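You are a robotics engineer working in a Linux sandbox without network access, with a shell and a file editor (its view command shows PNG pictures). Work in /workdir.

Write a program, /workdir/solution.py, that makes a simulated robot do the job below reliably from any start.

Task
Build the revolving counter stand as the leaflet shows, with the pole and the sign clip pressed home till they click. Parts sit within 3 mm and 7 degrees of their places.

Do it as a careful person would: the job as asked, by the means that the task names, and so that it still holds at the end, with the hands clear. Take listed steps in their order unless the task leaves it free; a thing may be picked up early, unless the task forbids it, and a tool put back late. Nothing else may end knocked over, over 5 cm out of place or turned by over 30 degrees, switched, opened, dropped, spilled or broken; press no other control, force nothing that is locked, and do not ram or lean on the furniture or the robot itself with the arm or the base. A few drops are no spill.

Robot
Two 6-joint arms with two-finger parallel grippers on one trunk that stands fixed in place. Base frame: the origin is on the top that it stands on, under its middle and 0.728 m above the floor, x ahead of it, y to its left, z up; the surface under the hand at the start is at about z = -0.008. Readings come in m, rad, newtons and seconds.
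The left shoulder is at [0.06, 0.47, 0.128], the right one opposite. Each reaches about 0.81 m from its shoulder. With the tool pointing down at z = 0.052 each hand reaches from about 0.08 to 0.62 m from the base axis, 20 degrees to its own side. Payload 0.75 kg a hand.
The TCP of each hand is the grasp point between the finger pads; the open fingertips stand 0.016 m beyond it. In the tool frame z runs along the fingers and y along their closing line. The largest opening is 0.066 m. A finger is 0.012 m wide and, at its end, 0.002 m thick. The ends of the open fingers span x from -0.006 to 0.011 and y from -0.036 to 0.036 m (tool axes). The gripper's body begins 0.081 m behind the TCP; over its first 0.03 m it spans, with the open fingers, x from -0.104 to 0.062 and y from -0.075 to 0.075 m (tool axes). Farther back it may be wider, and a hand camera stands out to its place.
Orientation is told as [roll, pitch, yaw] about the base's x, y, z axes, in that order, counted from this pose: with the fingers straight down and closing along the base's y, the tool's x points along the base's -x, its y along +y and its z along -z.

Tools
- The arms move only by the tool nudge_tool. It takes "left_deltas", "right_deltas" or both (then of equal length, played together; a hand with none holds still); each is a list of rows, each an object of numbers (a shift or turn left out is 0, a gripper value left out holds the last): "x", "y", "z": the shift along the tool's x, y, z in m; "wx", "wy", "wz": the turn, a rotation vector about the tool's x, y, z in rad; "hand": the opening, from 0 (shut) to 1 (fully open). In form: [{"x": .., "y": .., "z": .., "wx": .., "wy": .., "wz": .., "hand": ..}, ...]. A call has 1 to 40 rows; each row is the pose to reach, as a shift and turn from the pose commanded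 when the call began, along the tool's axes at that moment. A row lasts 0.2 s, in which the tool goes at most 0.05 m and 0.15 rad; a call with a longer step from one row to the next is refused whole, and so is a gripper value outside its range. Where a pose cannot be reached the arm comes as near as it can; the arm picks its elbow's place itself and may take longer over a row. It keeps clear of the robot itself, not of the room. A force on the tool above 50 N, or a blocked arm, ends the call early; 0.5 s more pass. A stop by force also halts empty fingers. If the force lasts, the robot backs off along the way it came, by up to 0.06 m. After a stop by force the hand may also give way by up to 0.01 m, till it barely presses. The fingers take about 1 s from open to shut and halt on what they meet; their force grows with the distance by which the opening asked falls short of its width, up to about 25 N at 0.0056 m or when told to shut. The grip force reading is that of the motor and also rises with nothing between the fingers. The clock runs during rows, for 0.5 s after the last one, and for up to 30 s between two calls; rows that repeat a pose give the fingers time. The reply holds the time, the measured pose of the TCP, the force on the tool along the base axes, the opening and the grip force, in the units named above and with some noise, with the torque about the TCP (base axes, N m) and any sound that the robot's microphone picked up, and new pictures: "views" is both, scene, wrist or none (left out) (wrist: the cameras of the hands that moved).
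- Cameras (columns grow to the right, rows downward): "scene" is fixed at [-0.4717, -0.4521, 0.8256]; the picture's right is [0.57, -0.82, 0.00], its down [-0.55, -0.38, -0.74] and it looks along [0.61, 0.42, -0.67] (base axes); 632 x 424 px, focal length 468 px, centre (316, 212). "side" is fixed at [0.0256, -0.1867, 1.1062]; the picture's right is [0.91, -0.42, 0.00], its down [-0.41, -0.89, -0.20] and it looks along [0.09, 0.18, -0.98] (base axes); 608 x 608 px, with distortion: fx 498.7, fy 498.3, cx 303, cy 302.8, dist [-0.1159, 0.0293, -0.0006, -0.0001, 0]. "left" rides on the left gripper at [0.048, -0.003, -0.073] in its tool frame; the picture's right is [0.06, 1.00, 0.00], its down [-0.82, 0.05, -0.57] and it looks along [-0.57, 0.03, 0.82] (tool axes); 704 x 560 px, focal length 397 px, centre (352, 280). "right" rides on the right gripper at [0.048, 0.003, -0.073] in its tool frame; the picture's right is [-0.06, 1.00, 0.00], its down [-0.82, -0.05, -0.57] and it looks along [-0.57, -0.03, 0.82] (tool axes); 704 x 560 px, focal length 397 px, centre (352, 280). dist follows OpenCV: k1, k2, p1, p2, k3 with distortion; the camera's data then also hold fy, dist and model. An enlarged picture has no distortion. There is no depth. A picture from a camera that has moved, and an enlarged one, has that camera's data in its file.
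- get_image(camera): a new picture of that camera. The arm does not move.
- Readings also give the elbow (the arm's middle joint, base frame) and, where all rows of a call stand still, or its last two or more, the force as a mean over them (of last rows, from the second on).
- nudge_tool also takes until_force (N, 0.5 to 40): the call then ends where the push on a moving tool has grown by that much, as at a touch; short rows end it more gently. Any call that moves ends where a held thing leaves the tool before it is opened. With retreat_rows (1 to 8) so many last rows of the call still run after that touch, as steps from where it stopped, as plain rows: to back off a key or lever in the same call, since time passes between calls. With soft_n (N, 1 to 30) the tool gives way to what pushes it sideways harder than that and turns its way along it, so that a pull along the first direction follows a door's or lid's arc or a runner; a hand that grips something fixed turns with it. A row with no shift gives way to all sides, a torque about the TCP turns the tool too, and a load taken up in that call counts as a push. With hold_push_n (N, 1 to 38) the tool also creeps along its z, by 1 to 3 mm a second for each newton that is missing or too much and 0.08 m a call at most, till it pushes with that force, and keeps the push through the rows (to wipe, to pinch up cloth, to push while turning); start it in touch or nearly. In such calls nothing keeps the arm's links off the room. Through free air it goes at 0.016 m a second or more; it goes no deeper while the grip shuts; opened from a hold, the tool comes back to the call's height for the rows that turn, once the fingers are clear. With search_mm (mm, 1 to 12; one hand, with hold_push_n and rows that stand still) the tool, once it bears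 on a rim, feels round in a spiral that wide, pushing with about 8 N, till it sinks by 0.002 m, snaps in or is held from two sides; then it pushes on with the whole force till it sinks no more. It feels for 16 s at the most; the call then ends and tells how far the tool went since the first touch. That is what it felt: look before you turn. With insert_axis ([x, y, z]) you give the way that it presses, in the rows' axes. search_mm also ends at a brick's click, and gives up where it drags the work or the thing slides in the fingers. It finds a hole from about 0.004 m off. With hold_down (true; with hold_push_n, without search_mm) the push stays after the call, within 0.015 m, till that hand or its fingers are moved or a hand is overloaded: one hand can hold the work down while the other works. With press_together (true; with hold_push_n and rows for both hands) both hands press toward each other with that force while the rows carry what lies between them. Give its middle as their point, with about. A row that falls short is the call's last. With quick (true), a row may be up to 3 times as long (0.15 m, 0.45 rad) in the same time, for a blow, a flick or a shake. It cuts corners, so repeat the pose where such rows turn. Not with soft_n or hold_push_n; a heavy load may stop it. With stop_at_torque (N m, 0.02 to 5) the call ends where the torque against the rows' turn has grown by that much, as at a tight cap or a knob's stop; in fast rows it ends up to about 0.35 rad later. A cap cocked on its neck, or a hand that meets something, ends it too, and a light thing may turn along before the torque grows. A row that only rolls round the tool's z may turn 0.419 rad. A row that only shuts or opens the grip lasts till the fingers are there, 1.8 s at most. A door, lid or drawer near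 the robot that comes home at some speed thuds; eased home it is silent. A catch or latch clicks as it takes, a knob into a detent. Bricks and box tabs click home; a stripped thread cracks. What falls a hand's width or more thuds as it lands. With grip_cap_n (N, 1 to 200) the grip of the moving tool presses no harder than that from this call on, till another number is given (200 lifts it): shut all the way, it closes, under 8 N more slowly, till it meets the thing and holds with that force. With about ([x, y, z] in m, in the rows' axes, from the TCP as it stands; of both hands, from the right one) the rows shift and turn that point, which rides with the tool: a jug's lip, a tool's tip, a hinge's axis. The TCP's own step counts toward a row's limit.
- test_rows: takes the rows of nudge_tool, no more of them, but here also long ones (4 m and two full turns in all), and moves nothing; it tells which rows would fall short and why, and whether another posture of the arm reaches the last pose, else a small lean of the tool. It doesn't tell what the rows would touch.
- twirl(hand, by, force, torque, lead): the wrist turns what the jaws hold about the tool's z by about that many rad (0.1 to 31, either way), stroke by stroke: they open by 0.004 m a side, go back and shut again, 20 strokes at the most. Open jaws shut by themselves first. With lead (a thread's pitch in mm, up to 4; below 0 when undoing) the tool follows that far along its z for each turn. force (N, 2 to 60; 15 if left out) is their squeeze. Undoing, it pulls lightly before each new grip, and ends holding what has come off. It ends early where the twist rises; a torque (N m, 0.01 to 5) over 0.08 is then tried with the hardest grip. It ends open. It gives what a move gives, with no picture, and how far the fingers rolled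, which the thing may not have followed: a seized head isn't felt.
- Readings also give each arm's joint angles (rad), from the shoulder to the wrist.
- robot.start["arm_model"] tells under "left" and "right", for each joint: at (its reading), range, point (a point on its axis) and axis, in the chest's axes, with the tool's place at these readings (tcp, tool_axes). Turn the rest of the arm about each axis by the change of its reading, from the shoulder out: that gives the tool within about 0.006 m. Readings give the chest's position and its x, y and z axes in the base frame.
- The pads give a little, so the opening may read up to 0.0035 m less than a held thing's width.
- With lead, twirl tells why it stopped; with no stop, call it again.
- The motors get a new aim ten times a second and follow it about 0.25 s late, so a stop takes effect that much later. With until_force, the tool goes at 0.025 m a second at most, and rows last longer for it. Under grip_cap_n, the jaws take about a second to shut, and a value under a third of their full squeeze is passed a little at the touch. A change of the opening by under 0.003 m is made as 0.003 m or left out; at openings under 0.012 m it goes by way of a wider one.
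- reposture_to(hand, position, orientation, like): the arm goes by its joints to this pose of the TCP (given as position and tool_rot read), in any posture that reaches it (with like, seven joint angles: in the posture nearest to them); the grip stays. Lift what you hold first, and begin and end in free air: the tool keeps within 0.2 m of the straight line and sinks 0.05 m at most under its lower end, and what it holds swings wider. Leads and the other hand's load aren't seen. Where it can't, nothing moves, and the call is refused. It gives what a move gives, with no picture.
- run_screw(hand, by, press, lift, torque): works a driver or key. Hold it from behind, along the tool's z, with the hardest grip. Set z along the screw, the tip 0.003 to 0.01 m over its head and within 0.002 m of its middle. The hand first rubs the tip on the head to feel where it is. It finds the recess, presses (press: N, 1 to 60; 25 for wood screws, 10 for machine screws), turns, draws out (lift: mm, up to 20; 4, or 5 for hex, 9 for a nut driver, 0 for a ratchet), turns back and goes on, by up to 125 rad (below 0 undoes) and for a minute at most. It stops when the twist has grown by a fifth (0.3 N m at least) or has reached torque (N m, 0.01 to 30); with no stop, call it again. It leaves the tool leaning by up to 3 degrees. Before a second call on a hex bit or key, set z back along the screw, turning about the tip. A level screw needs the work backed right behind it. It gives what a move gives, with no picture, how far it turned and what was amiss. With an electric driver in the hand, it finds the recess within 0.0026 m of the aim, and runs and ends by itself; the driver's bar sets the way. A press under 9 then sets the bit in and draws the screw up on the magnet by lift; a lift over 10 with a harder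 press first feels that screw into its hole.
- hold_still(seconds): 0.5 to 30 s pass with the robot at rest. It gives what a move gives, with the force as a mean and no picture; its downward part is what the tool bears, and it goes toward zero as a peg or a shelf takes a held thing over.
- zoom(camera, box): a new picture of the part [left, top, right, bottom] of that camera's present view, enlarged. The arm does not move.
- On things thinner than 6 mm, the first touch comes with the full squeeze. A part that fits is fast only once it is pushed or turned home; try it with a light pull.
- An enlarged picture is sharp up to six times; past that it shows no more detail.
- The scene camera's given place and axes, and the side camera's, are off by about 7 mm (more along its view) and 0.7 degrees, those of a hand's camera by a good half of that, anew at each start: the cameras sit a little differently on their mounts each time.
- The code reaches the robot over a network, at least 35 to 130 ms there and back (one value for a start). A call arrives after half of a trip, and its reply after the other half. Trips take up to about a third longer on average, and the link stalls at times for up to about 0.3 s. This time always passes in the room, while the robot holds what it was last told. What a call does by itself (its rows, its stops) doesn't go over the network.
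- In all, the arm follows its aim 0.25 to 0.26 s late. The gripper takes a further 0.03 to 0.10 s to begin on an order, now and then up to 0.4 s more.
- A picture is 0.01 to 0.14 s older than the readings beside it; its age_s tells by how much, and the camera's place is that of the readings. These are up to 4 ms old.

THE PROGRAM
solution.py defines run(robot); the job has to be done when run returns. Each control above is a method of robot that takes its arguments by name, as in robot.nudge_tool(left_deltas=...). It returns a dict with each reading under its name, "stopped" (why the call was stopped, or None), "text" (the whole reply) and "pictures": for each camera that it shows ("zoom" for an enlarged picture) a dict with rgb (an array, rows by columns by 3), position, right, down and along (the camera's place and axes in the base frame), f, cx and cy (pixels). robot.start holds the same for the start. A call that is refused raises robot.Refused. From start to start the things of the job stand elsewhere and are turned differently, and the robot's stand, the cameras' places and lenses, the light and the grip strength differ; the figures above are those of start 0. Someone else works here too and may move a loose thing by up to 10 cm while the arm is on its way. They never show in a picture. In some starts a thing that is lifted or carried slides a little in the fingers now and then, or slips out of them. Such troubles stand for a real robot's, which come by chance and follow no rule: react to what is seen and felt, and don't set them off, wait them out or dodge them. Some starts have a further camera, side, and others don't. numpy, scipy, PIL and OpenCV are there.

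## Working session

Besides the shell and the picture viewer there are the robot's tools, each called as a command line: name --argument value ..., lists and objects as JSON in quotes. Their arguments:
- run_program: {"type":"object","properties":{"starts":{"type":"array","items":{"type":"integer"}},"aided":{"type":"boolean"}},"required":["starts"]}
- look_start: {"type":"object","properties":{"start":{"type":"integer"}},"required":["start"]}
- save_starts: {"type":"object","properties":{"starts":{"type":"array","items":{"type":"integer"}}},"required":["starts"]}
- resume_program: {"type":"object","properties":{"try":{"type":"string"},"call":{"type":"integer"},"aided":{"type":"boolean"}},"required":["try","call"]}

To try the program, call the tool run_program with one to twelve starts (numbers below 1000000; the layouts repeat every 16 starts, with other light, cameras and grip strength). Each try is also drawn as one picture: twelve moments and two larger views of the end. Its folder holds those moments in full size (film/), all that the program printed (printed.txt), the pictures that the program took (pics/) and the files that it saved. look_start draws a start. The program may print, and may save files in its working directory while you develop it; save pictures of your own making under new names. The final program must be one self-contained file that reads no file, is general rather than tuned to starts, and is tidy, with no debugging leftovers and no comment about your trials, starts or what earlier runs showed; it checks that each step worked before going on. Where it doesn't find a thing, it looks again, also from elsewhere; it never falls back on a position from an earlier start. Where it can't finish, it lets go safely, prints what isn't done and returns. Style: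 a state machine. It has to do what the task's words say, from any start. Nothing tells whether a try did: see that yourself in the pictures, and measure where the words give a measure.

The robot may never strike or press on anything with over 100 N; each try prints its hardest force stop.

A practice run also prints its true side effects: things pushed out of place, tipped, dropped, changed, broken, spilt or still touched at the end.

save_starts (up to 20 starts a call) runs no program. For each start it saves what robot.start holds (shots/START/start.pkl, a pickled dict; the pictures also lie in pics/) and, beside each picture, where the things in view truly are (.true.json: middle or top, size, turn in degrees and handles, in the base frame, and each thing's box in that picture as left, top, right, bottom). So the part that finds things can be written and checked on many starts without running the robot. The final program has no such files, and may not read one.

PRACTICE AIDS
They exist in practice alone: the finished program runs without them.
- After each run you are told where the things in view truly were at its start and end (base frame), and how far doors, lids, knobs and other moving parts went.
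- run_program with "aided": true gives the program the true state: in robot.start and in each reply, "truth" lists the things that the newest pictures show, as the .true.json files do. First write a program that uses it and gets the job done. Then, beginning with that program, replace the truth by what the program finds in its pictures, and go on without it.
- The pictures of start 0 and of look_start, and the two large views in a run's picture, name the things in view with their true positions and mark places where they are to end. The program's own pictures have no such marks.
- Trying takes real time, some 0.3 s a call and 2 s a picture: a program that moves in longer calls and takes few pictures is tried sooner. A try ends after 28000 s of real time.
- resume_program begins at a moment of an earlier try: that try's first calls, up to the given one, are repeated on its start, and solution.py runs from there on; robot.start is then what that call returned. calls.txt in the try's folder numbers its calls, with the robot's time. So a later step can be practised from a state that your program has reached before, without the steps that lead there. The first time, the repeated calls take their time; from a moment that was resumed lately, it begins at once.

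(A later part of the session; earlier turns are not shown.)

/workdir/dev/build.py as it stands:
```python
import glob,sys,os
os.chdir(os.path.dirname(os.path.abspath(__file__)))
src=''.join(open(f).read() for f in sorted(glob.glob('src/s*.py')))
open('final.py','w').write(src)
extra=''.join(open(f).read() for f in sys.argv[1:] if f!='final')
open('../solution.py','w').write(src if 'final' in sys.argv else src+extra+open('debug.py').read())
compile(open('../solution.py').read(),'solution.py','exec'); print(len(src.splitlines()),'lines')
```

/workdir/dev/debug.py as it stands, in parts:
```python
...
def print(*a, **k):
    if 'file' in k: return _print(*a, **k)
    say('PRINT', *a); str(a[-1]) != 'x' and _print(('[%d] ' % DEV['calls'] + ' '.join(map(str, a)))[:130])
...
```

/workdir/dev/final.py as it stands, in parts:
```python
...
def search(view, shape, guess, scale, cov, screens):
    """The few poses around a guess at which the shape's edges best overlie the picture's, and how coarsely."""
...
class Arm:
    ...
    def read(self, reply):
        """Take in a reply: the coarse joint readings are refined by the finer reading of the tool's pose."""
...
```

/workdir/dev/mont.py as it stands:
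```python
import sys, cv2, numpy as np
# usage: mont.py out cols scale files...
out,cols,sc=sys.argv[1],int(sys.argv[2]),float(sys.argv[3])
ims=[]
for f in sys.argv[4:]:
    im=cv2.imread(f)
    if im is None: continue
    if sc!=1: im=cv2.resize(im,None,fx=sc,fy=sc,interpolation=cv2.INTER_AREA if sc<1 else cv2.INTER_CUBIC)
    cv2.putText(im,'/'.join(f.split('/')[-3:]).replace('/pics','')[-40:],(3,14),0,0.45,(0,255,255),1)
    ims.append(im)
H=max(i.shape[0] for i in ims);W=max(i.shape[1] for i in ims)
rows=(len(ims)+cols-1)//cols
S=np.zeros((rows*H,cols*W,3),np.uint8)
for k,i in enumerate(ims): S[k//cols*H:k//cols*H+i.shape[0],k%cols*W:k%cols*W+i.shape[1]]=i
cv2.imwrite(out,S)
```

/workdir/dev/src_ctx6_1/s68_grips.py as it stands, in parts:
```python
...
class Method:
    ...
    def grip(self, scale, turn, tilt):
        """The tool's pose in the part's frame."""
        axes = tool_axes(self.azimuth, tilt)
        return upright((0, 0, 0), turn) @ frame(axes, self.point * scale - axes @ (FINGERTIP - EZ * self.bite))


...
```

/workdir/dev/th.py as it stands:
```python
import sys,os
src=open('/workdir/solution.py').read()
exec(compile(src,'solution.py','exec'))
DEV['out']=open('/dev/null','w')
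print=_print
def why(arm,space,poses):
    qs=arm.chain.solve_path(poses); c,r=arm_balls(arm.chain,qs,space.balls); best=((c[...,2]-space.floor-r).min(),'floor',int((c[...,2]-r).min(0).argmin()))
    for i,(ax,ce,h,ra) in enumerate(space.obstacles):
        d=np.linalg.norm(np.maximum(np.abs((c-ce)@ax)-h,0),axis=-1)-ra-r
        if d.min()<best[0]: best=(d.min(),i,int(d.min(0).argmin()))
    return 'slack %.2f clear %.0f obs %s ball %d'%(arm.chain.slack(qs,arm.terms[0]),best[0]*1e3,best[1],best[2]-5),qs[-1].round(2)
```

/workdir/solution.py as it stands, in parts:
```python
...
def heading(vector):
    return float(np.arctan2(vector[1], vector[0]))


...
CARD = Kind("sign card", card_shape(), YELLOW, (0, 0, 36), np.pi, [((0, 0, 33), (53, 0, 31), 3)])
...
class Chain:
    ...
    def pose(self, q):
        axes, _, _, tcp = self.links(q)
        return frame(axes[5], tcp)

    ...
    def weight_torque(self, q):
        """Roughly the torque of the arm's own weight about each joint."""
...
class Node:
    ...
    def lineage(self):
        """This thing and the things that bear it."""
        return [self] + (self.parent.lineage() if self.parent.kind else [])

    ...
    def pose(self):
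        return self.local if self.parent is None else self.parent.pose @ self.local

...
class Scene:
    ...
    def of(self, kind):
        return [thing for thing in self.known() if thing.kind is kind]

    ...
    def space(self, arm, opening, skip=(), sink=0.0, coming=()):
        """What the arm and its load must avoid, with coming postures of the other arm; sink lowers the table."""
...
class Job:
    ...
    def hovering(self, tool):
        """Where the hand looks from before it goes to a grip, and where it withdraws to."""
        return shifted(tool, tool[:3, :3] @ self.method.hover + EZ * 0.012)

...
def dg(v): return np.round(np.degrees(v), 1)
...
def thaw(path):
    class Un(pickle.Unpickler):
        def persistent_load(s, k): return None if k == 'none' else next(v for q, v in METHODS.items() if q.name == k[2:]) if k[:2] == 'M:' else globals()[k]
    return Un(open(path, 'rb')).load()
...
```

```bash
cd /workdir/dev && cat debug.py | head -150; cat ce.py; cat cardtilt.py
```

```text
# ================================================================ DEV LAYER
import pickle, time, traceback, sys
np.set_printoptions(precision=4, suppress=True, linewidth=220)
import os
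DEV = dict(files={}, verbose=os.environ.get('V'), fits=[], seen=[], n=0, log=[], truth=None, out=None, calls=0, scene=None, sights=[], moves=[], t0=time.time())
def say(*a):
    if DEV['out'] is None: DEV['out'] = open('log.txt', 'w')
    print('[%3d]' % DEV['calls'], *a, file=DEV['out'], flush=True)
def mm(v): return np.round(np.asarray(v) * 1e3, 1)
def dg(v): return np.round(np.degrees(v), 1)
class Spy:
    def __init__(self, robot): self.robot, self.start, self.Refused = robot, robot.start, robot.Refused
    def __getattr__(self, name):
        def call(**kw):
            r = getattr(self.robot, name)(**kw); DEV['calls'] += 1
            if r.get('truth'):
                DEV['truth'] = r['truth']; names = {e['name'] for e in r['truth']}
                DEV['seen'] = [e for e in DEV['seen'] if e['name'] not in names or (e['name'] == 'display hook' and min(np.linalg.norm(np.subtract(e['centre'], f['centre'])) for f in r['truth']) > 0.02)] + list(r['truth'])
            keep = dict(r)
            keep['pictures'] = {k: {**p, 'rgb': 'c%03d.png' % DEV['calls']} for k, p in r.get('pictures', {}).items()}
            for k, p in r.get('pictures', {}).items():
                DEV['files'][id(p['rgb'])] = 'c%03d.png' % DEV['calls']
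                if not DEV.get('replay'): cv2.imwrite('c%03d.png' % DEV['calls'], p['rgb'][..., ::-1])
            DEV['log'].append((name, kw, keep))
            if r.get('heard'): say('HEARD', r['heard'])
            if 'out of reach' in r['text']: say('SHORT', [l[:200] for l in r['text'].splitlines() if 'out of reach' in l])
            if r.get('stopped'): say('STOPPED', r['stopped'])
            for line in r['text'].splitlines():
                if not line.startswith(('time', 'left', 'right', 'chest', 'heard', 'stopped', 'stops so')) and name == 'nudge_tool' and line.strip(): say('TEXT', line[:200])
            return r
        return call
def paint(view, shape, pose, scale, screens, im, col):
    t = Trace(view, shape, pose, scale, screens)
    for u in t.pixels: cv2.circle(im, (int(u[0] * 16), int(u[1] * 16)), 16, col, -1, cv2.LINE_AA, 4)
    return t
_locate = locate
def locate(view, shape, guess, scale, cov, screens=()):
    fit = _locate(view, shape, guess, scale, cov, screens); DEV['fit'] = (fit, guess, screens); DEV['view'] = view
    if not hasattr(view, 'png'): view.png = DEV['files'].get(id(view.rgb))
    if not hasattr(view, 'im'):
        DEV['n'] += 1; view.im = view.rgb[..., ::-1].copy(); view.name = 'v%03d.jpg' % DEV['n']
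    fit.shape, fit.screens, fit.view = shape, screens, view; DEV['fits'].append(fit)
    return fit
def show(fit):
    view, shape, scale, screens = fit.view, fit.shape, fit.scale, fit.screens
    t = paint(view, shape, fit.pose, scale, screens, view.im, (0, 255, 255) if fit.share > 0.7 else (255, 255, 0) if fit.share > 0.5 else (255, 0, 255))
    if len(t.pixels): cv2.putText(view.im, '%.2f' % fit.share, tuple(int(v) for v in t.pixels.max(0)), 0, 0.45, (255, 255, 255), 1)
    cv2.imwrite(view.name, view.im, [cv2.IMWRITE_JPEG_QUALITY, 92])
_update = Belief.update
def update(self, node, camera, fit):
    s = self.surprise(node, camera, fit); ref = camera.parent or DEV['scene'].table; before = DEV.get('before', {}).get(camera.name, inv(ref.pose) @ node.pose)
    _update(self, node, camera, fit); after = inv(ref.pose) @ node.pose; e = gap(after, before)
    line = ('  ', fit.view.name[:4], camera.name[0], (node.kind.name if node.kind else 'fingers').ljust(12), 'share %.2f n %3d surprise %.1f' % (fit.share, fit.count, s), 'moved', mm(e[:3]), dg(e[3:]), 'off', versus(node) if node.kind else '')
    if 'trial' in DEV: DEV['trial'].append((fit, line))
    else: show(fit); say(*line)
Belief.update = update
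_absorb = Scene.absorb
def absorb(self, cam, view, thing, least):
    m, good = _absorb(self, cam, view, thing, least); fit = DEV['fit'][0]
    if not good and m is not None: DEV['trial'].append((fit, ('  ', view.name[:4], cam.name[0], thing.kind.name, 'REJECTED share %.2f merit %.2f n %d/%d' % (fit.share, m, fit.count, fit.unhidden))))
    return m, good
Scene.absorb = absorb
_save, _restore = Belief.save, Belief.restore
def save(self):
    r = _save(self)
    if 'trial' in DEV: DEV['trials'].append((r, DEV['trial'])); DEV['trial'] = []
    return r
def restore(self, r): DEV['restored'] = r; _restore(self, r)
Belief.save, Belief.restore = save, restore
_sight = Scene.sight
def sight(self, views, thing, *a, **k):
    DEV.update(fits=[], trial=[], trials=[], before={c.name: inv(c.parent.pose) @ thing.pose for c, _ in views}); ok = _sight(self, views, thing, *a, **k); T = DEV['trials'][1:]; del DEV['trial'], DEV['before']
    sh = [np.mean([f.share for f, _ in t]) if t else 0 for _, t in T]
    i = next(i for i, (r, _) in enumerate(T) if r is DEV['restored']) if ok else int(np.argmax(sh))
    for fit, line in T[i][1]: show(fit); say(*line)
    if (i or not ok) and T[i][1]: say('      ', 'TRIAL' if ok else 'NOT SEEN', thing.kind.name, i, 'of', len(T), np.round(sh[:3], 2), 'max %.2f' % max(sh))
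    return ok
Scene.sight = sight
_overlap = Scene.overlap
def overlap(self, view, kind, fit, *a):
    o = _overlap(self, view, kind, fit, *a); DEV.get('verbose') and say('   v%03d' % DEV['n'], 'candidate', kind.name, 'share %.2f overlap %.2f' % (fit.share, o), 'px', view.project(fit.pose[:3, 3]).round()); return o
Scene.overlap = overlap
_patches = Scene.patches
def patches(self, arm, view, k):
    r = _patches(self, arm, view, k); o = (view.rgb[..., ::-1] * 0.35).astype(np.uint8); o[r[2]] = (0, 90, 0)
    for k, c in ((DARK, (120, 0, 0)), (WOOD, (0, 110, 160)), (WHITE, (255, 255, 255)), (RED, (0, 0, 255)), (YELLOW, (0, 255, 255))): o[(r[3][..., k] > 0.3) & r[0]] = c
    o[~r[1]] //= 2
    if not hasattr(view, 'im'): DEV['n'] += 1; view.im = view.rgb[..., ::-1].copy(); view.name = 'v%03d.jpg' % DEV['n']
    cv2.imwrite('p' + view.name[1:], o); return r
Scene.patches = patches
_settle = Arm.settle
def settle(self, goal, point, tolerance, *a, **k):
    c = DEV['calls']; m0 = self.miss(goal, point); r = _settle(self, goal, point, tolerance, *a, **k); m = self.miss(goal, point)
    say('   settle', DEV['calls'] - c, 'from', mm(m0[:3]), 'to', mm(m[:3]), dg(m[3:])); return r
Arm.settle = settle
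_learn = Arm.learn
def learn(self, way, before):
    DEV['moves'].append((self.side, way.copy(), before, self.motors, self.command, self.chain.weight_torque(self.motors), self.lag(self.motors, way))); _learn(self, way, before)
Arm.learn = learn
def freeze(job, path):
    names = {id(v): k for k, v in globals().items() if isinstance(v, Kind) or (isinstance(v, type) and v.__module__ == __name__)}
    names.update({id(v): 'M:' + k.name for k, v in METHODS.items()})
    class Pk(pickle.Pickler):
        def persistent_id(s, o):
            if isinstance(o, Spy) or o is job.link.start or (isinstance(o, np.ndarray) and o.size > 200000): return 'none'
            return names.get(id(o))
    with open(path, 'wb') as f: Pk(f, 2).dump(job)
def thaw(path):
    class Un(pickle.Unpickler):
        def persistent_load(s, k): return None if k == 'none' else next(v for q, v in METHODS.items() if q.name == k[2:]) if k[:2] == 'M:' else globals()[k]
    return Un(open(path, 'rb')).load()
def traced(name):
    f = getattr(Job, name)
    def g(self, *a, **k):
        DEV['job'] = self; say('==', name, self.part.kind.name if self.part else '')
        if name in ('approach', 'carry', 'recover', 'turn_hub', 'finish'): freeze(self, 'job%03d.pkl' % DEV['calls'])
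        return f(self, *a, **k)
    setattr(Job, name, g)
for name in 'choose_hand change_grip set_down turn_hub straighten_hook approach grasp lift carry enter lower centre_card press tug release check finish recover find put_back give_up'.split():
    if hasattr(Job, name): traced(name)
_nudge = Arm.nudge
def nudge(self, goal, point, tolerance, push=0.0, free=True, pulse=False):
    m0 = self.miss(goal, point); _nudge(self, goal, point, tolerance, push, free, pulse); m = self.miss(goal, point)
    if not free: say('   nudge', push or '', 'to', mm(m[:3]), dg(m[3:]), 'h', mm(DEV['job'].height()), 'F', self.force.round())
Arm.nudge = nudge
_fingers = Arm.fingers
def fingers(self, opening): _fingers(self, opening); say('   fingers', mm(opening), '->', mm(self.opening))
Arm.fingers = fingers
_glide = Arm.glide
def glide(self, goal, *a, **k): _glide(self, goal, *a, **k); m = self.miss(goal, FINGERTIP); say('   glide miss', mm(m[:3]), dg(m[3:]), 'F', self.force)
Arm.glide = glide
_init = Scene.__init__
def init(self, robot): DEV['scene'] = self; _init(self, robot)
Scene.__init__ = init
def report():
    sc = DEV['scene']
    say('scale %.4f +- %.4f table' % (sc.belief.scale, np.sqrt(sc.belief.cov[0, 0])), mm(sc.table.pose[2, 3]))
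    for a in sc.arms: say(a.side, 'offsets', dg(a.terms[0]), 'flex', mm(a.terms[1]), 'learned', mm(a.learned[1]), mm(a.learned[2]))
    for t in sc.things: say(t.kind.name.ljust(12), mm(t.pose[:3, 3]), 'yaw', dg(heading(t.pose[:3, 0])), 'tilt', dg(t.pose[:2, 2]), 'off', versus(t))
    for ax, c, h, r in sc.leaflet:
        foot = c - ax @ (h * [1, 0, 1]); e = [e for e in DEV['seen'] if e['name'] == 'leaflet']
        if e:
            e = e[0]; n = flat(e['yaw'] * DEG + np.pi / 2); t = e['centre'] - n * e['size'][1] / 2
            say('leaflet off', mm([(foot - t) @ n, (foot - t) @ np.cross(EZ, n)]), 'dyaw', dg(heading(ax[:, 0]) - heading(n)), 'dwidth', mm(2 * h[1] - 0.02 - e['size'][0]))
NAMES = {'foot': ('cast stand foot', 25, 0), 'bearing ring': ('bearing ring', 6, 0), 'hub': ('hook hub', 13, 0), 'hook': ('display hook', 1.6, 42.3), 'sign card': ('sign card', 32.9, 0),
         'pole': ('stand pole', 125, 0), 'sign clip': ('sign clip', 18.6, 0), "pole's block": ('stand pole', 130, 0)}
def versus(t):
    name, z, x = NAMES[t.kind.name]; c = apply(t.pose, np.array([x, 0, z]) * MM * t.belief.scale)
"""ce.py RUNS: replay the sightings of one part (K env, default CARD) with the current vision"""
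exec(open('th.py').read())
import glob,re
DEV['replay']=True
os.makedirs('rp/ce',exist_ok=True); os.chdir('rp/ce')
NAME=os.environ.get('K','sign card'); allerr=[]; allsur=[]
part_k=int(os.environ.get('H',-1))
dirs=sorted(sum((glob.glob(f'/workdir/runs/{a}*') for a in sys.argv[1:]),[]))
for d in (dirs if part_k<0 else dirs[part_k::2]):
    try: start,log,_=pickle.load(open(d+'/rec.pkl','rb'))
    except Exception: continue
    L=open(d+'/log.txt').read().splitlines(); ev=[(int(m[1]),m[2]) for l in L if (m:=re.match(r'\[ *(\d+)\] == (\w+) '+NAME,l))]
    try:
        a=[n for n,s in ev if s=='approach'][-1]; lift=[n for n,s in ev if s=='lift' and n>a][0]; chk=[n for n,s in ev if s=='check' and n>a][0]
    except IndexError: continue
    job=thaw(d+'/job%03d.pkl'%a); sc=DEV['scene']=job.scene; DEV['job']=job; arms={x.side:x for x in sc.arms}
    DEV['out']=open(d[-12:].strip('/')+'.txt','w'); DEV['n']=0; DEV['seen']=[]
    i=a; out=[]
    while i<chk+2:
        n,kw,r=log[i]; i+=1; DEV['calls']=i
        if n not in('zoom','get_image'):
            arms[kw.get('hand') or ('left' if 'left_deltas' in kw else 'right')].read(r)
            if i==lift: job.hold(); job.berth=job.choose_seat(job.arm,job.part.local,job.grip.opening)[1]; job.offset=np.zeros(3)
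            if i==chk-1:
                job.part.attach(*job.berth); job.arm.held=None
                for node in job.part.lineage()[1:]: node.loosen(0.5)
            continue
        group=[(kw,r)]
        while i<len(log) and log[i][0] in('zoom','get_image'): group.append(log[i][1:]); i+=1
        views=[]; T={}
        for kw,r in group[:2]:
            p=list(r['pictures'].values())[0]; views.append((arms[kw['camera']].camera,View({**p,'rgb':cv2.imread(d+'/'+p['rgb'])[...,::-1].copy()})))
            for e in r.get('truth') or []: T[e['name']]=e
        DEV['seen']=list(T.values())
        try:
            if i<lift: job.arm.camera.picture=lambda *a:views[0][1]; job.look_at_part(); del job.arm.camera.picture; continue
            elif len(views)==1: job.sight_part(views); continue
            job.cameras=[c for c,_ in views]
            if os.environ.get('REV'): views=views[::-1]
            job.close_ups=lambda:views; job.mind_part=lambda *a:out.append('MIND')
            job.watch() if i<chk else job.check()
        except Setback as e: out.append('SETBACK '+str(e))
        if len(T):
            x,y=versus(job.part),versus(job.base)
            if x is not None and y is not None:
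                ax=job.part.pose[:3,:3]; ax=ax*np.sign(ax[:,0]@job.arm.pose[:3,2])*[1,1,0]+ax*[0,0,1]
                e=(x-y)@ax; out.append(('w' if i<chk else 'C')+str(e.round(1))); allerr.append((i<chk,e))
    DEV['out'].close(); txt=open(DEV['out'].name).read()
    sur=[(m[1],float(m[2]),float(m[3])) for m in re.finditer(r'v\d+ (\w) '+NAME+r' +share ([\d.]+) n +\d+ surprise ([\d.]+)',txt)]
    allsur+=sur
    print(d[-12:],' '.join(out),'|',' '.join('%s%.1f'%(c,s) for c,_,s in sur),'| TRIAL %d REJ %d'%(txt.count('TRIAL '+NAME),txt.count(NAME+' REJECTED')))
for w in (True,False):
    E=np.array([e for k,e in allerr if k==w]); print('watch' if w else 'check','mean',E.mean(0).round(2),'sd',E.std(0).round(2),'max',np.abs(E).max(0).round(1))
for c in 'lr':
    S=np.array([s[1:] for s in allsur if s[0]==c]); len(S) and print(c,'share %.2f min %.2f surprise rms %.2f'%(S[:,0].mean(),S[:,0].min(),np.sqrt((S[:,1]**2).mean())))
import pickle,sys,glob,numpy as np
for d in sorted(sum((glob.glob(f'/workdir/runs/{a}*') for a in sys.argv[1:]),[])):
    try: start,log,_=pickle.load(open(d+'/rec.pkl','rb'))
    except Exception as e: print(d,e); continue
    last=None
    for i,(n,k,r) in enumerate([(0,0,start)]+log):
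        for e in r.get('truth') or []:
            if e['name']=='sign card':
                cur=(np.round(np.array(e['centre'])*1e3,0).tolist(), {q:e[q] for q in e if q not in('name','centre','box','size','handles')})
                if last is None or np.linalg.norm(np.subtract(cur[0],last[0]))>1.5: print(d[-11:],i,cur, np.round(r.get('right_position',[0]),3), np.round(r.get('left_position',[0]),3)); last=cur
        if last and last[0][2]>120: break
```

```bash
cd /workdir/dev && python3 cardtilt.py 049_start171; cat cardall.py; python3 mont.py m.png 2 1.0 /workdir/runs/049_start171/v107.jpg /workdir/runs/049_start171/v108.jpg
```

```text
49_start171 0 ([247.0, -258.0, 41.0], {'yaw': -86.0, 'tilt': 3, 'foot_top_z': [0.005, 0.076]}) [ 0.342 -0.092  0.261] [0.259 0.131 0.303]
49_start171 284 ([251.0, -257.0, 41.0], {'yaw': -86.0, 'tilt': 4, 'foot_top_z': [0.005, 0.076]}) [ 0.198 -0.125  0.036] [0.183 0.308 0.341]
49_start171 333 ([250.0, -256.0, 89.0], {'yaw': -86.0, 'tilt': 6, 'foot_top_z': [0.053, 0.124]}) [ 0.256 -0.298  0.101] [0.184 0.306 0.342]
49_start171 335 ([186.0, 42.0, 371.0], {'yaw': -111.0, 'tilt': 0, 'foot_top_z': [0.335, 0.406]}) [ 0.178 -0.003  0.374] [0.184 0.306 0.342]
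import pickle,sys,glob,numpy as np
for d in sorted(sum((glob.glob(f'/workdir/runs/{a}*') for a in sys.argv[1:]),[]),key=lambda d:int(d.split('start')[1])%16):
    try: start,log,_=pickle.load(open(d+'/rec.pkl','rb'))
    except Exception as e: continue
    last=None; out=[]
    for i,(n,k,r) in enumerate([(0,0,start)]+log):
        for e in r.get('truth') or []:
            if e['name']=='sign card':
                cur=np.r_[np.array(e['centre'])*1e3,e.get('tilt',0)]
                if last is not None and np.linalg.norm(cur-last)>1.5 and 'right_position' in r and np.linalg.norm(np.array(r['right_position'])*1e3-cur[:3])>70 and cur[2]<100: out.append((i,(cur-last).round().tolist()))
                if last is None or np.linalg.norm(cur-last)>1.5: last=cur
    if out: print(int(d.split('start')[1])%16,d[-11:],out)
```

View /workdir/dev/m.png

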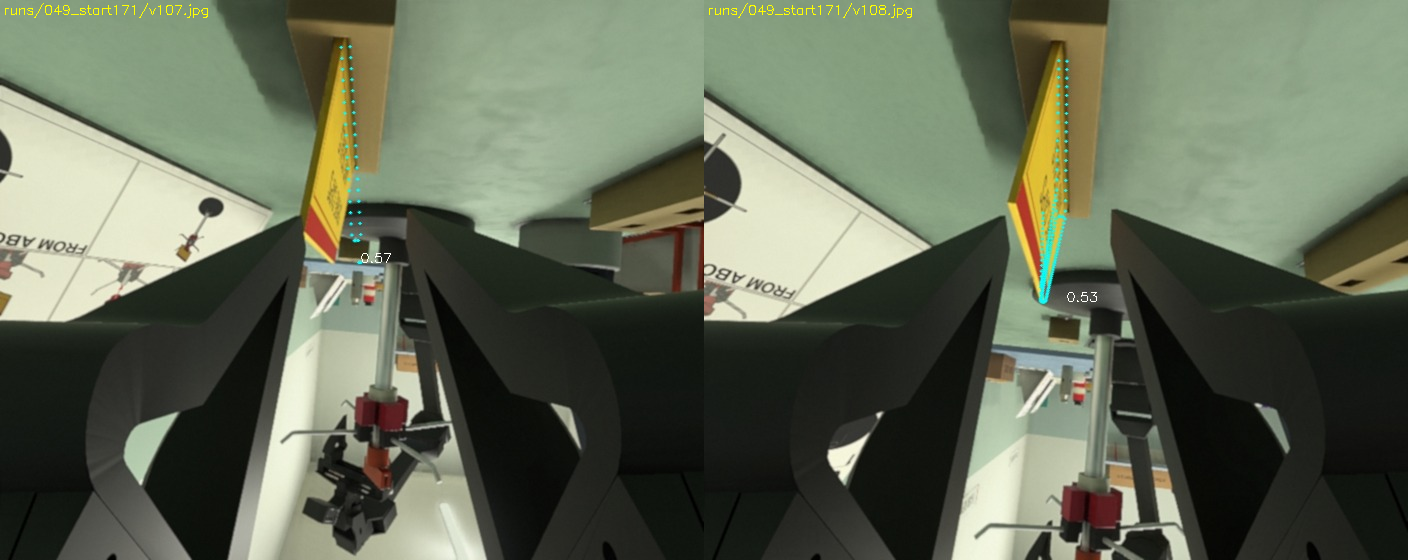

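```bash
cd /workdir/dev && cat > e_tmp.py <<'E'
import pickle,numpy as np
start,log,_=pickle.load(open('/workdir/runs/049_start171/rec.pkl','rb'))
for i in (313,314,315,316,317,318,319,327,329,331):
    n,kw,r=log[i-1]
    print(i,n,[ {k:round(v,4) for k,v in row.items()} for row in kw.get('right_deltas',[])][-4:] if i in(315,329) else '')
    print('   ',[l for l in r['text'].splitlines() if l.startswith(('right','stop','heard','time'))])
E
python3 e_tmp.py; grep -n "^31[3-7]\|^ *31[3-7]" /workdir/runs/049_start171/calls.txt | cut -c1-300; ls /workdir/runs/049_start171/film
```

```text
313 nudge_tool 
    ['time: 444.3', 'right_position: [0.2452, -0.334, 0.0921]', 'right_tool_rot: [-0.148, -0.958, 1.756]', 'right_contact_force: [1.2, 0.5, 6.6]', 'right_wrist_torque: [0.13, 0.13, 0.24]', 'right_width: 0.0268', 'right_gripper_force: 0.0', 'right_joint angles: [-0.15, -0.218, 0.0, 2.653, 1.051, 1.213, -2.491]', 'right_elbow: [0.053, -0.4689, 0.434]', "right joints allow a turn about the tool's z of: [5.411, -0.524]"]
314 get_image 
    []
315 nudge_tool [{'x': 0.0028, 'y': 0.0016, 'z': 0.0116, 'wx': -0.003, 'wy': 0.0, 'wz': -0.0049}, {'x': 0.0057, 'y': 0.0012, 'z': 0.0225, 'wx': 0.0001, 'wy': -0.0015, 'wz': -0.006}, {'x': 0.0086, 'y': 0.0009, 'z': 0.0333, 'wx': 0.0033, 'wy': -0.0031, 'wz': -0.0071}]
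    ['time: 445.9', 'right_position: [0.2466, -0.3268, 0.0845]', 'right_tool_rot: [-0.201, -0.958, 1.794]', 'right_contact_force: [-3.3, -6.5, 2.7]', 'right_wrist_torque: [-0.09, -0.3, -0.34]', 'right_width: 0.0258', 'right_gripper_force: 0.0', 'right_joint angles: [-0.119, -0.195, 0.0, 2.676, 1.107, 1.164, -2.552]', 'right_elbow: [0.0601, -0.4701, 0.434]', "right joints allow a turn about the tool's z of: [3.84, -0.524]", 'stops so far: 1, the hardest at 65 N', 'stopped in row 3 (right hand): the force on the tool passed its limit at 65 N (the readings are from after the stop); the commanded pose is now the measured one']
316 nudge_tool 
    ['time: 446.8', 'right_position: [0.2465, -0.3268, 0.0845]', 'right_tool_rot: [-0.198, -0.958, 1.791]', 'right_contact_force: [-2.9, -5.5, 1.4]', 'right_mean force: [-3.7, -5.4, 2.56]', 'right_wrist_torque: [-0.13, -0.27, -0.23]', 'right_width: 0.026', 'right_gripper_force: 0.1', 'right_joint angles: [-0.119, -0.195, 0.0, 2.676, 1.107, 1.164, -2.55]', 'right_elbow: [0.0601, -0.4701, 0.434]', "right joints allow a turn about the tool's z of: [3.84, -0.524]", 'stops so far: 1, the hardest at 65 N']
317 nudge_tool 
    ['time: 448.5', 'right_position: [0.2475, -0.3622, 0.1249]', 'right_tool_rot: [-0.206, -0.955, 1.8]', 'right_contact_force: [1.6, 2.5, -9.5]', 'right_wrist_torque: [-0.07, -0.18, -0.23]', 'right_width: 0.0268', 'right_gripper_force: 0.0', 'right_joint angles: [-0.3, -0.314, 0.0, 2.588, 0.941, 1.375, -2.442]', 'right_elbow: [0.0262, -0.4592, 0.4319]', "right joints allow a turn about the tool's z of: [5.411, -0.524]", 'stops so far: 1, the hardest at 65 N']
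318 reposture_to 
    ['time: 449.4', 'right_position: [0.248, -0.3623, 0.1255]', 'right_tool_rot: [-0.213, -0.953, 1.805]', 'right_contact_force: [1.1, -0.3, 0.8]', 'right_wrist_torque: [0.05, 0.08, 0.03]', 'right_width: 0.0268', 'right_gripper_force: 0.2', 'right_joint angles: [-0.3, -0.319, 0.0, 2.588, 0.941, 1.377, -2.44]', 'right_elbow: [0.024, -0.4589, 0.4321]', 'stops so far: 1, the hardest at 65 N']
319 nudge_tool 
    ['time: 451.1', 'right_position: [0.2437, -0.3257, 0.0997]', 'right_tool_rot: [-0.12, -0.695, 1.704]', 'right_contact_force: [12.5, -0.1, -2.6]', 'right_wrist_torque: [0.2, 0.21, 0.1]', 'right_width: 0.0268', 'right_gripper_force: 0.1', 'right_joint angles: [0.087, -0.415, 0.0, 2.608, 0.845, 1.026, -2.058]', 'right_elbow: [-0.006, -0.4761, 0.4269]', "right joints allow a turn about the tool's z of: [5.061, -0.873]", 'stops so far: 1, the hardest at 65 N']
327 nudge_tool 
    ['time: 467.4', 'right_position: [0.2577, -0.3332, 0.0903]', 'right_tool_rot: [0.192, -0.967, 1.48]', 'right_contact_force: [2.4, -0.3, 7.2]', 'right_wrist_torque: [0.1, 0.17, 0.28]', 'right_width: 0.0268', 'right_gripper_force: 0.0', 'right_joint angles: [-0.124, -0.094, 0.0, 2.543, 0.993, 1.276, -2.311]', 'right_elbow: [0.0909, -0.4741, 0.4319]', "right joints allow a turn about the tool's z of: [5.236, -0.698]", 'stops so far: 1, the hardest at 65 N']
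329 nudge_tool [{'x': 0.0019, 'y': -0.0007, 'z': 0.0126, 'wx': -0.0192, 'wy': 0.0007, 'wz': 0.0095}, {'x': 0.0049, 'y': -0.0025, 'z': 0.0231, 'wx': -0.0286, 'wy': -0.0011, 'wz': 0.0202}, {'x': 0.008, 'y': -0.0043, 'z': 0.0338, 'wx': -0.0382, 'wy': -0.003, 'wz': 0.0312}]
    ['time: 469.0', 'right_position: [0.2577, -0.3114, 0.0646]', 'right_tool_rot: [0.263, -0.965, 1.43]', 'right_contact_force: [1.6, -2.0, 7.0]', 'right_wrist_torque: [0.15, 0.13, 0.26]', 'right_width: 0.0268', 'right_gripper_force: 0.1', 'right_joint angles: [-0.024, 0.017, 0.0, 2.553, 1.08, 1.189, -2.356]', 'right_elbow: [0.1251, -0.4722, 0.4271]', "right joints allow a turn about the tool's z of: [5.411, -0.698]", 'stops so far: 1, the hardest at 65 N']
331 nudge_tool 
    ['time: 470.5', 'right_position: [0.2576, -0.2985, 0.0552]', 'right_tool_rot: [0.279, -0.965, 1.414]', 'right_contact_force: [3.5, -1.4, 7.0]', 'right_wrist_torque: [0.16, 0.15, 0.22]', 'right_width: 0.0268', 'right_gripper_force: 0.1', 'right_joint angles: [0.031, 0.058, 0.0, 2.559, 1.14, 1.145, -2.379]', 'right_elbow: [0.137, -0.4679, 0.4241]', "right joints allow a turn about the tool's z of: [5.411, -0.524]", 'stops so far: 1, the hardest at 65 N']
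313:313 444.3 s nudge_tool
314:314 444.4 s get_image
315:315 445.9 s nudge_tool
316:316 446.8 s nudge_tool
317:317 448.5 s nudge_tool
00_0s.png
01_32s.png
02_59s.png
03_84s.png
04_112s.png
05_143s.png
06_172s.png
07_219s.png
08_272s.png
09_342s.png
10_423s.png
11_503s.png
```

```bash
cd /workdir/dev && cat shs.py; cat > e_tmp.py <<'E'
import re,glob,collections,numpy as np,json
S=collections.defaultdict(list)
for d in sorted(glob.glob('/workdir/runs/0[34]*')):
    try: L=open(d+'/log.txt').read().splitlines()
    except: continue
    st=None
    for l in L:
        m=re.match(r'\[ *(\d+)\] == (\w+) (.*)',l)
        if m: st,name=m[2],m[3].strip(); continue
        if st in('approach','grasp'):
            m=re.search(r'(v\d+) \w '+re.escape(name)+r' +share ([\d.]+) n +(\d+)',l)
            if m: S[name,st].append((float(m[2]),d[-12:],m[1]))
for k,v in S.items():
    v.sort(); a=np.array([x[0] for x in v]); print(k,len(a),np.percentile(a,[1,5,50]).round(2),[x for x in v[:4]])
T=[]
for f in glob.glob('/workdir/shots/*/pics/*scene.true.json'):
    for e in json.load(open(f)) if isinstance(json.load(open(f)),list) else json.load(open(f)).get('things',[]):
        if e['name']=='sign card': T.append(e.get('tilt',0))
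print(collections.Counter(T))
E
python3 e_tmp.py; python3 cardall.py 03 04
```

```text
import glob,re,sys,collections,numpy as np
D=collections.defaultdict(list)
for a in sys.argv[1:]:
  for d in sorted(glob.glob(f'/workdir/runs/{a}*/log.txt')):
    st=''
    for l in open(d):
        m=re.match(r'\[ *(\d+)\] == (\w+) (.*)',l)
        if m: st=m[2]; part=m[3].strip()
        m=re.match(r'\[ *(\d+)\] +v\d+ (\w) (.*?) +(REJECTED )?share ([\d.]+)',l)
        if m and st and st not in('find',) and m[3].strip()!='fingers':
            D[(part,st,m[3].strip(),m[2])].append((float(m[5]),d.split('/')[3][1:].replace('_start',':')+'@'+m[1]))
for k,v in sorted(D.items()):
    s=np.array([x[0] for x in v]); v.sort()
    if k[0]==k[2] and s.min()<0.62: print(k[0],k[1],k[3],len(v),'med %.2f p5 %.2f'%(np.median(s),np.percentile(s,5)),' '.join('%.2f %s'%x for x in v[:4]))
('pole', 'approach') 79 [0.69 0.74 0.84] [(0.68, '040_start151', 'v013'), (0.69, '049_start174', 'v013'), (0.72, '040_start152', 'v013'), (0.74, '038_start126', 'v013')]
('pole', 'grasp') 79 [0.59 0.64 0.79] [(0.58, '040_start146', 'v014'), (0.59, '034_start115', 'v014'), (0.59, '038_start126', 'v014'), (0.6, '040_start151', 'v014')]
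('bearing ring', 'approach') 74 [0.81 0.83 0.91] [(0.81, '034_start115', 'v024'), (0.81, '049_start182', 'v024'), (0.82, '034_start122', 'v023'), (0.83, '034_start115', 'v027')]
('bearing ring', 'grasp') 70 [0.78 0.81 0.9 ] [(0.77, '038_start129', 'v027'), (0.78, '040_start150', 'v025'), (0.81, '034_start115', 'v028'), (0.81, '034_start117', 'v028')]
('hub', 'approach') 81 [0.69 0.75 0.88] [(0.68, 's/035_start2', 'v039'), (0.69, 's/035_start2', 'v043'), (0.7, 's/035_start5', 'v039'), (0.71, 's/035_start5', 'v043')]
('hub', 'grasp') 76 [0.69 0.75 0.84] [(0.66, 's/035_start2', 'v040'), (0.7, 's/035_start5', 'v040'), (0.72, '034_start114', 'v039'), (0.74, '040_start148', 'v036')]
('hook', 'approach') 274 [0.82 0.86 0.91] [(0.8, '049_start171', 'v058'), (0.81, '034_start115', 'v064'), (0.82, '049_start171', 'v045'), (0.82, '049_start171', 'v085')]
('hook', 'grasp') 274 [0.84 0.87 0.93] [(0.82, '049_start171', 'v059'), (0.83, '040_start150', 'v087'), (0.83, '049_start179', 'v223'), (0.84, '040_start158', 'v092')]
('sign clip', 'approach') 75 [0.6  0.66 0.84] [(0.59, '042_start164', 'v103'), (0.6, '042_start164', 'v100'), (0.62, '042_start164', 'v097'), (0.65, '047_start164', 'v184')]
('sign clip', 'grasp') 72 [0.65 0.73 0.86] [(0.65, '047_start164', 'v147'), (0.65, '047_start164', 'v185'), (0.68, '042_start164', 'v107'), (0.72, '049_start171', 'v097')]
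('sign card', 'approach') 68 [0.56 0.67 0.88] [(0.53, '049_start171', 'v108'), (0.57, '049_start171', 'v107'), (0.63, '040_start146', 'v108'), (0.65, '049_start176', 'v107')]
('sign card', 'grasp') 65 [0.75 0.78 0.88] [(0.69, '034_start121', 'v116'), (0.78, '038_start124', 'v110'), (0.78, '038_start129', 'v111'), (0.78, '038_start130', 'v108')]
Counter({3: 56})
10 30_start106 [(498, [1.0, -15.0, -102.0, 64.0])]
11 49_start171 [(284, [4.0, 1.0, 0.0, 1.0]), (285, [1.0, 0.0, -1.0, 3.0])]
11 40_start155 [(295, [1.0, 5.0, 7.0, 5.0]), (298, [0.0, -1.0, -1.0, -1.0]), (299, [-1.0, 1.0, 0.0, 1.0]), (302, [-1.0, -4.0, -7.0, -1.0])]
```

```bash
cd /workdir/dev && bash lg.sh 049_start171 276 290; bash lg.sh 040_start155 288 304; cat src/s60_plan.py; sed -n 150,160p src/s20_parts.py; cat th.py
```

```text
[276] glide miss [1. 0.3 -0.6] [-0.1 0. 0.] F [0.4 0.9 -8.2]
[276] == check hook
[278] v094 l hub 0.87 n 119 sur 1.9 moved [0.2 0.4 -0.1] [2.1 0. 1.9] off [0.1 7.3 1.2]
[278] v095 r hub 0.82 n 117 sur 0.7 moved [-0. -0.2 0.2] [1.4 0. 2.5] off [0.1 7.1 1.2]
[278] v094 l hook 0.82 n 96 sur 2.1 moved [-0.5 0.2 -0.4] [-1.9 1.8 1.4] off [0.9 7.4 2.]
[278] v095 r hook 0.75 n 67 sur 2.0 moved [0.2 -0.6 -0.4] [0.3 -2.8 -0.3] off [0.9 6.9 1.6]
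[278] == choose_hand sign clip
[279] == approach sign clip
[281] v096 r sign clip 0.71 n 213 sur 2.2 moved [-0.3 -10.9 1.9] [0.8 -0.2 0.5] off [10.9 7.5 0.2]
[281] TRIAL sign clip 2 of 3 [0.31 0.71 0.71] max 0.71
[281] == grasp sign clip
[282] glide miss [0.6 0. 1.1] [0.1 -0.2 0.] F [-5.9 -8.4 5.8]
[283] v097 r sign clip 0.72 n 103 sur 3.2 moved [2.8 6.5 -0.8] [-0.9 0.3 -0.5] off [4.2 8.2 0.1]
[283] TRIAL sign clip 1 of 3 [0.16 0.72 0.72] max 0.72
[284] glide miss [-0.7 -0.6 0.2] [-0.3 -0.1 0.1] F [-2.6 -9.7 2.9]
[284] settle 0 from [-0.7 -0.6 0.2] to [-0.7 -0.6 0.2] [-0.3 -0.1 0.1]
[285] fingers 0.0 -> 10.8
[285] == lift sign clip
[286] glide miss [0.1 -0.6 0.7] [0.2 -0.1 -0.] F [1.3 0. -11.4]
[287] v098 r sign clip 0.76 n 100 sur 1.3 moved [0.6 0.2 0.4] [-0.1 -0.5 0.1] off [3.6 7.9 -0.3]
[287] == carry sign clip
[289] v099 r sign clip 0.70 n 99 sur 0.9 moved [-0.1 0. 0.3] [0. -0.1 0.1] off [0.6 6.4 1.1]
[289] v094 l hub 0.94 n 104 sur 0.7 moved [-0.1 -0.5 0.1] [0.3 0. 0.2] off [0.2 6.6 1.]
[289] v095 r hub 0.83 n 125 sur 1.5 moved [1.1 0.3 0.1] [-0. 0.1 -0.1] off [0.3 6.4 0.8]
[289] v094 l hook 0.82 n 92 sur 2.3 moved [-0.1 -0.1 -0.2] [-2.3 2. 1.5] off [1.7 6.2 1.4]
[289] v095 r hook 0.89 n 66 sur 1.2 moved [0.2 0.1 -0.2] [0.3 -3.3 -0.6] off [1.5 6. 1.2]
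[289] == choose_hand sign clip
[290] == approach sign clip
[292] v096 r sign clip 0.82 n 205 sur 2.0 moved [-1.2 -11.3 1.3] [2. -0.1 0.8] off [12.1 5.7 0.1]
[292] TRIAL sign clip 2 of 3 [0.34 0.82 0.82] max 0.82
[292] == grasp sign clip
[293] glide miss [-0.2 0.6 -0.1] [0.1 0.1 -0.1] F [-3.6 -10.3 5.4]
[294] v097 r sign clip 0.79 n 119 sur 1.8 moved [3.2 8.8 -0.4] [-2.3 0.3 -1.1] off [4.4 7.5 -0.1]
[294] TRIAL sign clip 2 of 3 [0.25 0.79 0.79] max 0.79
[295] glide miss [-1.6 -2.7 -5.4] [-0.8 1.7 -0.6] F [-4.2 -9.7 12.4]
[300] settle 5 from [-1.6 -2.7 -5.4] to [-0.9 -1.8 -3.2] [0.2 2.2 -1.1]
[301] fingers 0.0 -> 10.7
[301] == lift sign clip
[302] glide miss [2. 1.2 2.1] [0.3 -0.7 -0.1] F [1.6 0.4 -10.1]
[303] v098 r sign clip 0.87 n 99 sur 3.2 moved [0.6 1. 0.5] [-0.6 -0. 1.2] off [4.1 7. -0.9]
[303] == carry sign clip


# ---------------------------------------------------------------- keeping clear

def lump(pose, centre, half, radius):
    """A rounded box as an obstacle."""
    return pose[:3, :3], apply(pose, centre), np.array(half, float), radius


def bar(a, b, radius):
    a, b = np.array(a, float), np.array(b, float)
    return lump(frame(turn_onto(EZ, b - a), (a + b) / 2), (0, 0, 0), EZ * np.linalg.norm(b - a) / 2, radius)


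def hand_balls(opening):
    """Balls (x, y, z, radius) that enclose the gripper in the tool's frame."""
    balls = [(0, 0, -200, 42), (0, 0, -165, 38), (0, 0, -130, 38), (-78, 0, -108, 33), (-42, 0, -115, 33),
             (51, 0, -80, 14), (32, 0, -100, 24), (0, 50, -100, 28), (0, -50, -100, 28)]
    balls += [(x, y, -90, 15) for x, y in product((-9, 9), (-66, 66))]
    for back, radius in ((76, 24), (50, 17), (30, 12), (15, 8), (4, 5)):
        balls += [(3.4 - 0.07 * back, side * (opening / MM / 2 + 1 + 0.26 * back), 16 - back, radius)
                  for side in (-1, 1)]
    return np.array(balls) * MM


def load_balls(kind, local, scale):
    """Balls that enclose a held thing, in the tool's frame."""
    balls = []
    for centre, half, radius in kind.bulk:
        spans = [np.linspace(-h, h, 1 + int(np.ceil(2 * h / 0.024))) if h > 0.004 else [0] for h in half]
        points = centre + np.stack(np.meshgrid(*spans), -1).reshape(-1, 3)
        balls.append(np.c_[apply(local, points * scale), np.full(len(points), radius + 0.002)])
    return np.vstack(balls)


def arm_balls(chain, postures, balls):
    """The centres of the balls of the arm's links and of the given ones on the tool, and all their radii."""
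    axes, elbow, wrist, tcp = chain.links(postures)
    links = [elbow + (wrist - elbow) * share for share in (0, 0.2, 0.4, 0.6, 0.8)]
    centres = np.concatenate([np.stack(links, -2), tcp[..., None, :] + balls[:, :3] @ np.swapaxes(axes[5], -1, -2)], -2)
    return centres, np.r_[0.05, 0.04, 0.035, 0.04, 0.04, balls[:, 3]]


class Space:
    """The room as one arm has to keep clear of it, with given balls on its tool."""

    def __init__(self, chain, balls, obstacles, floor):
        self.chain, self.balls, self.obstacles, self.floor = chain, balls, obstacles, floor

    def clearance(self, postures):
        centres, radii = arm_balls(self.chain, np.asarray(postures), self.balls)
        least = centres[..., 2] - self.floor
        for axes, centre, half, radius in self.obstacles:
            beyond = np.maximum(np.abs((centres - centre) @ axes) - half, 0)
            least = np.minimum(least, np.sqrt(np.einsum("...i,...i", beyond, beyond)) - radius)
        return (least - radii).min(-1)

    def route(self, start, goal, random, margin=0.025):
        """Postures to pass on a clear way to the goal: the shortest of many tried, with up to two corners."""
        ends = np.clip(self.clearance([start, goal]) - 0.003, None, margin)
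        weights = np.array([0.4, 0.4, 0.35, 0.1, 0.15, 0.05])

        def shortfall(routes, samples):
            shares = np.linspace(0, 1, samples)[:, None]
            postures = routes[:, :-1, None] * (1 - shares) + routes[:, 1:, None] * shares
            needed = np.minimum(ends[0] + 0.25 * np.linalg.norm((postures - start) * weights, axis=-1),
                                ends[1] + 0.25 * np.linalg.norm((postures - goal) * weights, axis=-1))
            return (np.minimum(needed, margin) - self.clearance(postures)).max((1, 2))

        for shares, width in (([], 0), ([0.5], 0.2), ([0.25, 0.75], 0.2), ([0.15, 0.85], 0.35), ([0.1, 0.9], 0.6)):
            count = 400 if shares else 1
            corners = (start + np.outer(shares, goal - start)
                       + random.standard_normal((count, len(shares), 6)) * width * [0.8, 1, 1, 0.5, 0.8, 0.5])
            corners = np.clip(corners, np.maximum(self.chain.low + 0.08, [-9, -9, 0.6, -9, -9, -9]),
                              self.chain.high - 0.08)
            routes = np.concatenate([np.tile(start, (count, 1, 1)), corners, np.tile(goal, (count, 1, 1))], 1)
            routes = routes[np.argsort(np.linalg.norm(np.diff(routes, axis=1) * weights, axis=2).sum(1))]
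            for batch in np.array_split(routes, 1 + count // 50):
                for route in batch[shortfall(batch, 7) < 0]:
                    if shortfall(route[None], 60)[0] < 0:
                        return route[1:]
        raise Setback("no clear way was found")
             ((0, 0, 12), (25, 25, 0), 14), ((0, 0, 30), (0, 0, 8), 19)])
POLE = Kind("pole", pole_shape(), PLAIN, (0, 0, 125), 0, [((0, 0, 125), (0, 0, 116), 10)])
RING = Kind("bearing ring", ring_shape(), WHITE, (0, 0, 9), 0, [((0, 0, 6), (9, 9, 0), 7)])
HUB = Kind("hub", hub_shape(), RED, (0, 0, 18), np.pi / 2,
           [((0, 0, 13), (25, 7, 9), 4), ((0, 0, 13), (7, 25, 9), 4)])
HOOK = Kind("hook", hook_shape(), WHITE, (49, 0, 10), 2 * np.pi,
            [((0, 0, 0), (3, 5, 14), 4), ((43, 0, 9.4), (36, 0, 0), 3), ((85, 0, 15), (3, 0, 3), 4)])
CLIP = Kind("sign clip", clip_shape(), RED, (0, 0, 24), np.pi,
            [((0, 0, 10), (5, 5, 3), 8), ((0, 0, 28), (18, 1, 5), 5)])
CARD = Kind("sign card", card_shape(), YELLOW, (0, 0, 36), np.pi, [((0, 0, 33), (53, 0, 31), 3)])
BLOCK = Kind("pole's block", block_shape(), WOOD, (0, 0, 27), np.pi / 2, [((0, 0, 17), (23, 23, 17), 2)])
import sys,os
src=open('/workdir/solution.py').read()
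exec(compile(src,'solution.py','exec'))
DEV['out']=open('/dev/null','w')
print=_print
def why(arm,space,poses):
    qs=arm.chain.solve_path(poses); c,r=arm_balls(arm.chain,qs,space.balls); best=((c[...,2]-space.floor-r).min(),'floor',int((c[...,2]-r).min(0).argmin()))
    for i,(ax,ce,h,ra) in enumerate(space.obstacles):
        d=np.linalg.norm(np.maximum(np.abs((c-ce)@ax)-h,0),axis=-1)-ra-r
        if d.min()<best[0]: best=(d.min(),i,int(d.min(0).argmin()))
    return 'slack %.2f clear %.0f obs %s ball %d'%(arm.chain.slack(qs,arm.terms[0]),best[0]*1e3,best[1],best[2]-5),qs[-1].round(2)
```

```bash
cd /workdir/dev && python3 build.py && cat > e_tmp.py <<'E'
exec(open('th.py').read())
for d,a,calls in (('049_start171',279,(280,282,284)),('040_start155',290,(291,293,295,300))):
    d='/workdir/runs/'+d
    start,log,_=pickle.load(open(d+'/rec.pkl','rb'))
    job=thaw(d+'/job%03d.pkl'%a); sc=job.scene; arm=job.arm
    tool=job.part.pose@job.grip.pose
    print('grip tool z',tool[:3,2].round(2),'pos',tool[:3,3].round(3),'open',job.grip.opening,job.grip.cost)
    card=sc.of(CARD)[0]; print('card',card.pose[:3,3].round(3),dg(heading(card.pose[:3,0])))
    sp=sc.space(arm,job.grip.opening,job.part.lineage(),0.015)
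    print(why(arm,sp,[job.hovering(tool),tool]), [ (i,o[1].round(3)) for i,o in enumerate(sp.obstacles) if np.linalg.norm(o[1]-card.pose[:3,3])<0.05])
    for c in calls:
        arm.read(log[c-1][2]); print(c,arm.motors.round(3),arm.chain.weight_torque(arm.motors).round(2),why(arm,sp,[arm.pose])[0])
E
python3 e_tmp.py; cat > /tmp/peek.py <<'E'
def run(robot):
    for c in ("scene","side"):
        try: robot.get_image(camera=c)
        except robot.Refused as e: print(e)
E
cp /tmp/peek.py /workdir/solution.py
```

```text
2241 lines
grip tool z [ 0.23  0.79 -0.57] pos [ 0.191 -0.112  0.043] open 0.029602816803263775 1.5
card [ 0.258 -0.25   0.008] 94.5
('slack 0.17 clear 1 obs 35 ball 11', array([ 1.17,  0.07,  2.59, -0.19, -0.49,  0.11])) [(35, array([ 0.254, -0.25 ,  0.043])), (45, array([ 0.258, -0.25 ,  0.012]))]
280 [ 1.141 -0.216  2.71  -0.344 -0.29   0.286] [ 0.    3.18  3.32 -0.04  0.59  0.  ] slack 0.17 clear 34 obs 35 ball 15
282 [ 1.114 -0.018  2.655 -0.257 -0.433  0.188] [ 0.    4.03  2.78 -0.04  0.61  0.  ] slack 0.31 clear 5 obs 35 ball 11
284 [ 1.134  0.062  2.614 -0.232 -0.471  0.166] [ 0.    4.42  2.63 -0.04  0.61  0.  ] slack 0.35 clear -5 obs 35 ball 11
grip tool z [ 0.23  0.79 -0.57] pos [ 0.193 -0.113  0.042] open 0.029629849313529202 1.5
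card [ 0.252 -0.249  0.004] 94.6
('slack 0.18 clear 2 obs 35 ball 11', array([ 1.16,  0.07,  2.6 , -0.23, -0.49,  0.13])) [(35, array([ 0.251, -0.249,  0.039])), (45, array([ 0.252, -0.249,  0.007]))]
291 [ 1.121 -0.211  2.707 -0.412 -0.293  0.34 ] [ 0.    3.21  3.32 -0.05  0.58  0.  ] slack 0.17 clear 33 obs 35 ball 15
293 [ 1.118 -0.027  2.655 -0.216 -0.422  0.161] [ 0.    4.01  2.82 -0.03  0.61  0.  ] slack 0.30 clear 7 obs 35 ball 13
295 [ 1.131  0.052  2.612 -0.246 -0.478  0.148] [ 0.    4.42  2.69 -0.04  0.62  0.  ] slack 0.36 clear 2 obs 35 ball 11
300 [ 1.134  0.052  2.609 -0.243 -0.461  0.131] [ 0.    4.42  2.69 -0.04  0.61  0.  ] slack 0.34 clear 2 obs 35 ball 11
```

resume_program --try "040_start155" --call 295

```text
start 155: the program ran to its end; ended at 374 s after 2 calls; force stops 0; side effects: spin sign is still touched; picture: runs/050_start155/film.png
truly, at the start (base frame, m): cast stand foot middle [0.184, 0.045, 0.027], turned -99.0 degrees; bearing ring middle [-0.017, 0.09, 0.006], turned -111.0 degrees; hook hub middle [0.139, 0.273, 0.014], turned -46.0 degrees; display hook middle [0.086, -0.15, 0.027], turned 4.0 degrees; display hook middle [0.09, -0.202, 0.027], turned 4.0 degrees; display hook middle [0.093, -0.253, 0.027], turned 4.0 degrees; display hook middle [0.096, -0.304, 0.027], turned 4.0 degrees; sign card middle [0.247, -0.258, 0.041], turned -86.0 degrees; stand pole middle [0.226, 0.252, 0.139], turned -86.0 degrees; sign clip middle [0.193, -0.114, 0.02], turned -107.0 degrees; leaflet middle [0.479, -0.118, 0.125], turned -72.0 degrees
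truly, at the end (base frame, m): cast stand foot middle [0.184, 0.045, 0.027], turned -99.0 degrees; bearing ring middle [0.184, 0.045, 0.207], turned 103.0 degrees; hook hub middle [0.184, 0.045, 0.228], turned 162.0 degrees; display hook middle [0.119, 0.065, 0.241], turned 162.0 degrees; display hook middle [0.205, 0.109, 0.241], turned 72.0 degrees; display hook middle [0.248, 0.025, 0.241], turned -18.0 degrees; display hook middle [0.163, -0.019, 0.241], turned -108.0 degrees; sign card middle [0.248, -0.253, 0.048], turned -86.0 degrees; stand pole middle [0.184, 0.045, 0.153], turned -108.0 degrees; sign clip middle [0.193, -0.114, 0.02], turned -107.0 degrees; leaflet middle [0.479, -0.118, 0.125], turned -72.0 degrees
```

```bash
cd /workdir/dev && ls /workdir/runs/050_start155/pics; python3 - <<'E'
import cv2,glob
ims=[]
for f in sorted(glob.glob('/workdir/runs/050_start155/pics/*.png')):
    if 'scene' in f or 'side' in f:
        im=cv2.imread(f); print(f,im.shape)
        if 'scene' in f: im=im[90:330,240:480]
        else: im=im[180:420,260:500]
        ims.append(cv2.resize(im,None,fx=3,fy=3,interpolation=cv2.INTER_CUBIC))
cv2.imwrite('m.png',cv2.hconcat(ims[-2:]))
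E
```

```text
335_scene.json
335_scene.png
336_side.json
336_side.png
/workdir/runs/050_start155/pics/335_scene.png (424, 632, 3)
/workdir/runs/050_start155/pics/336_side.png (608, 608, 3)
```

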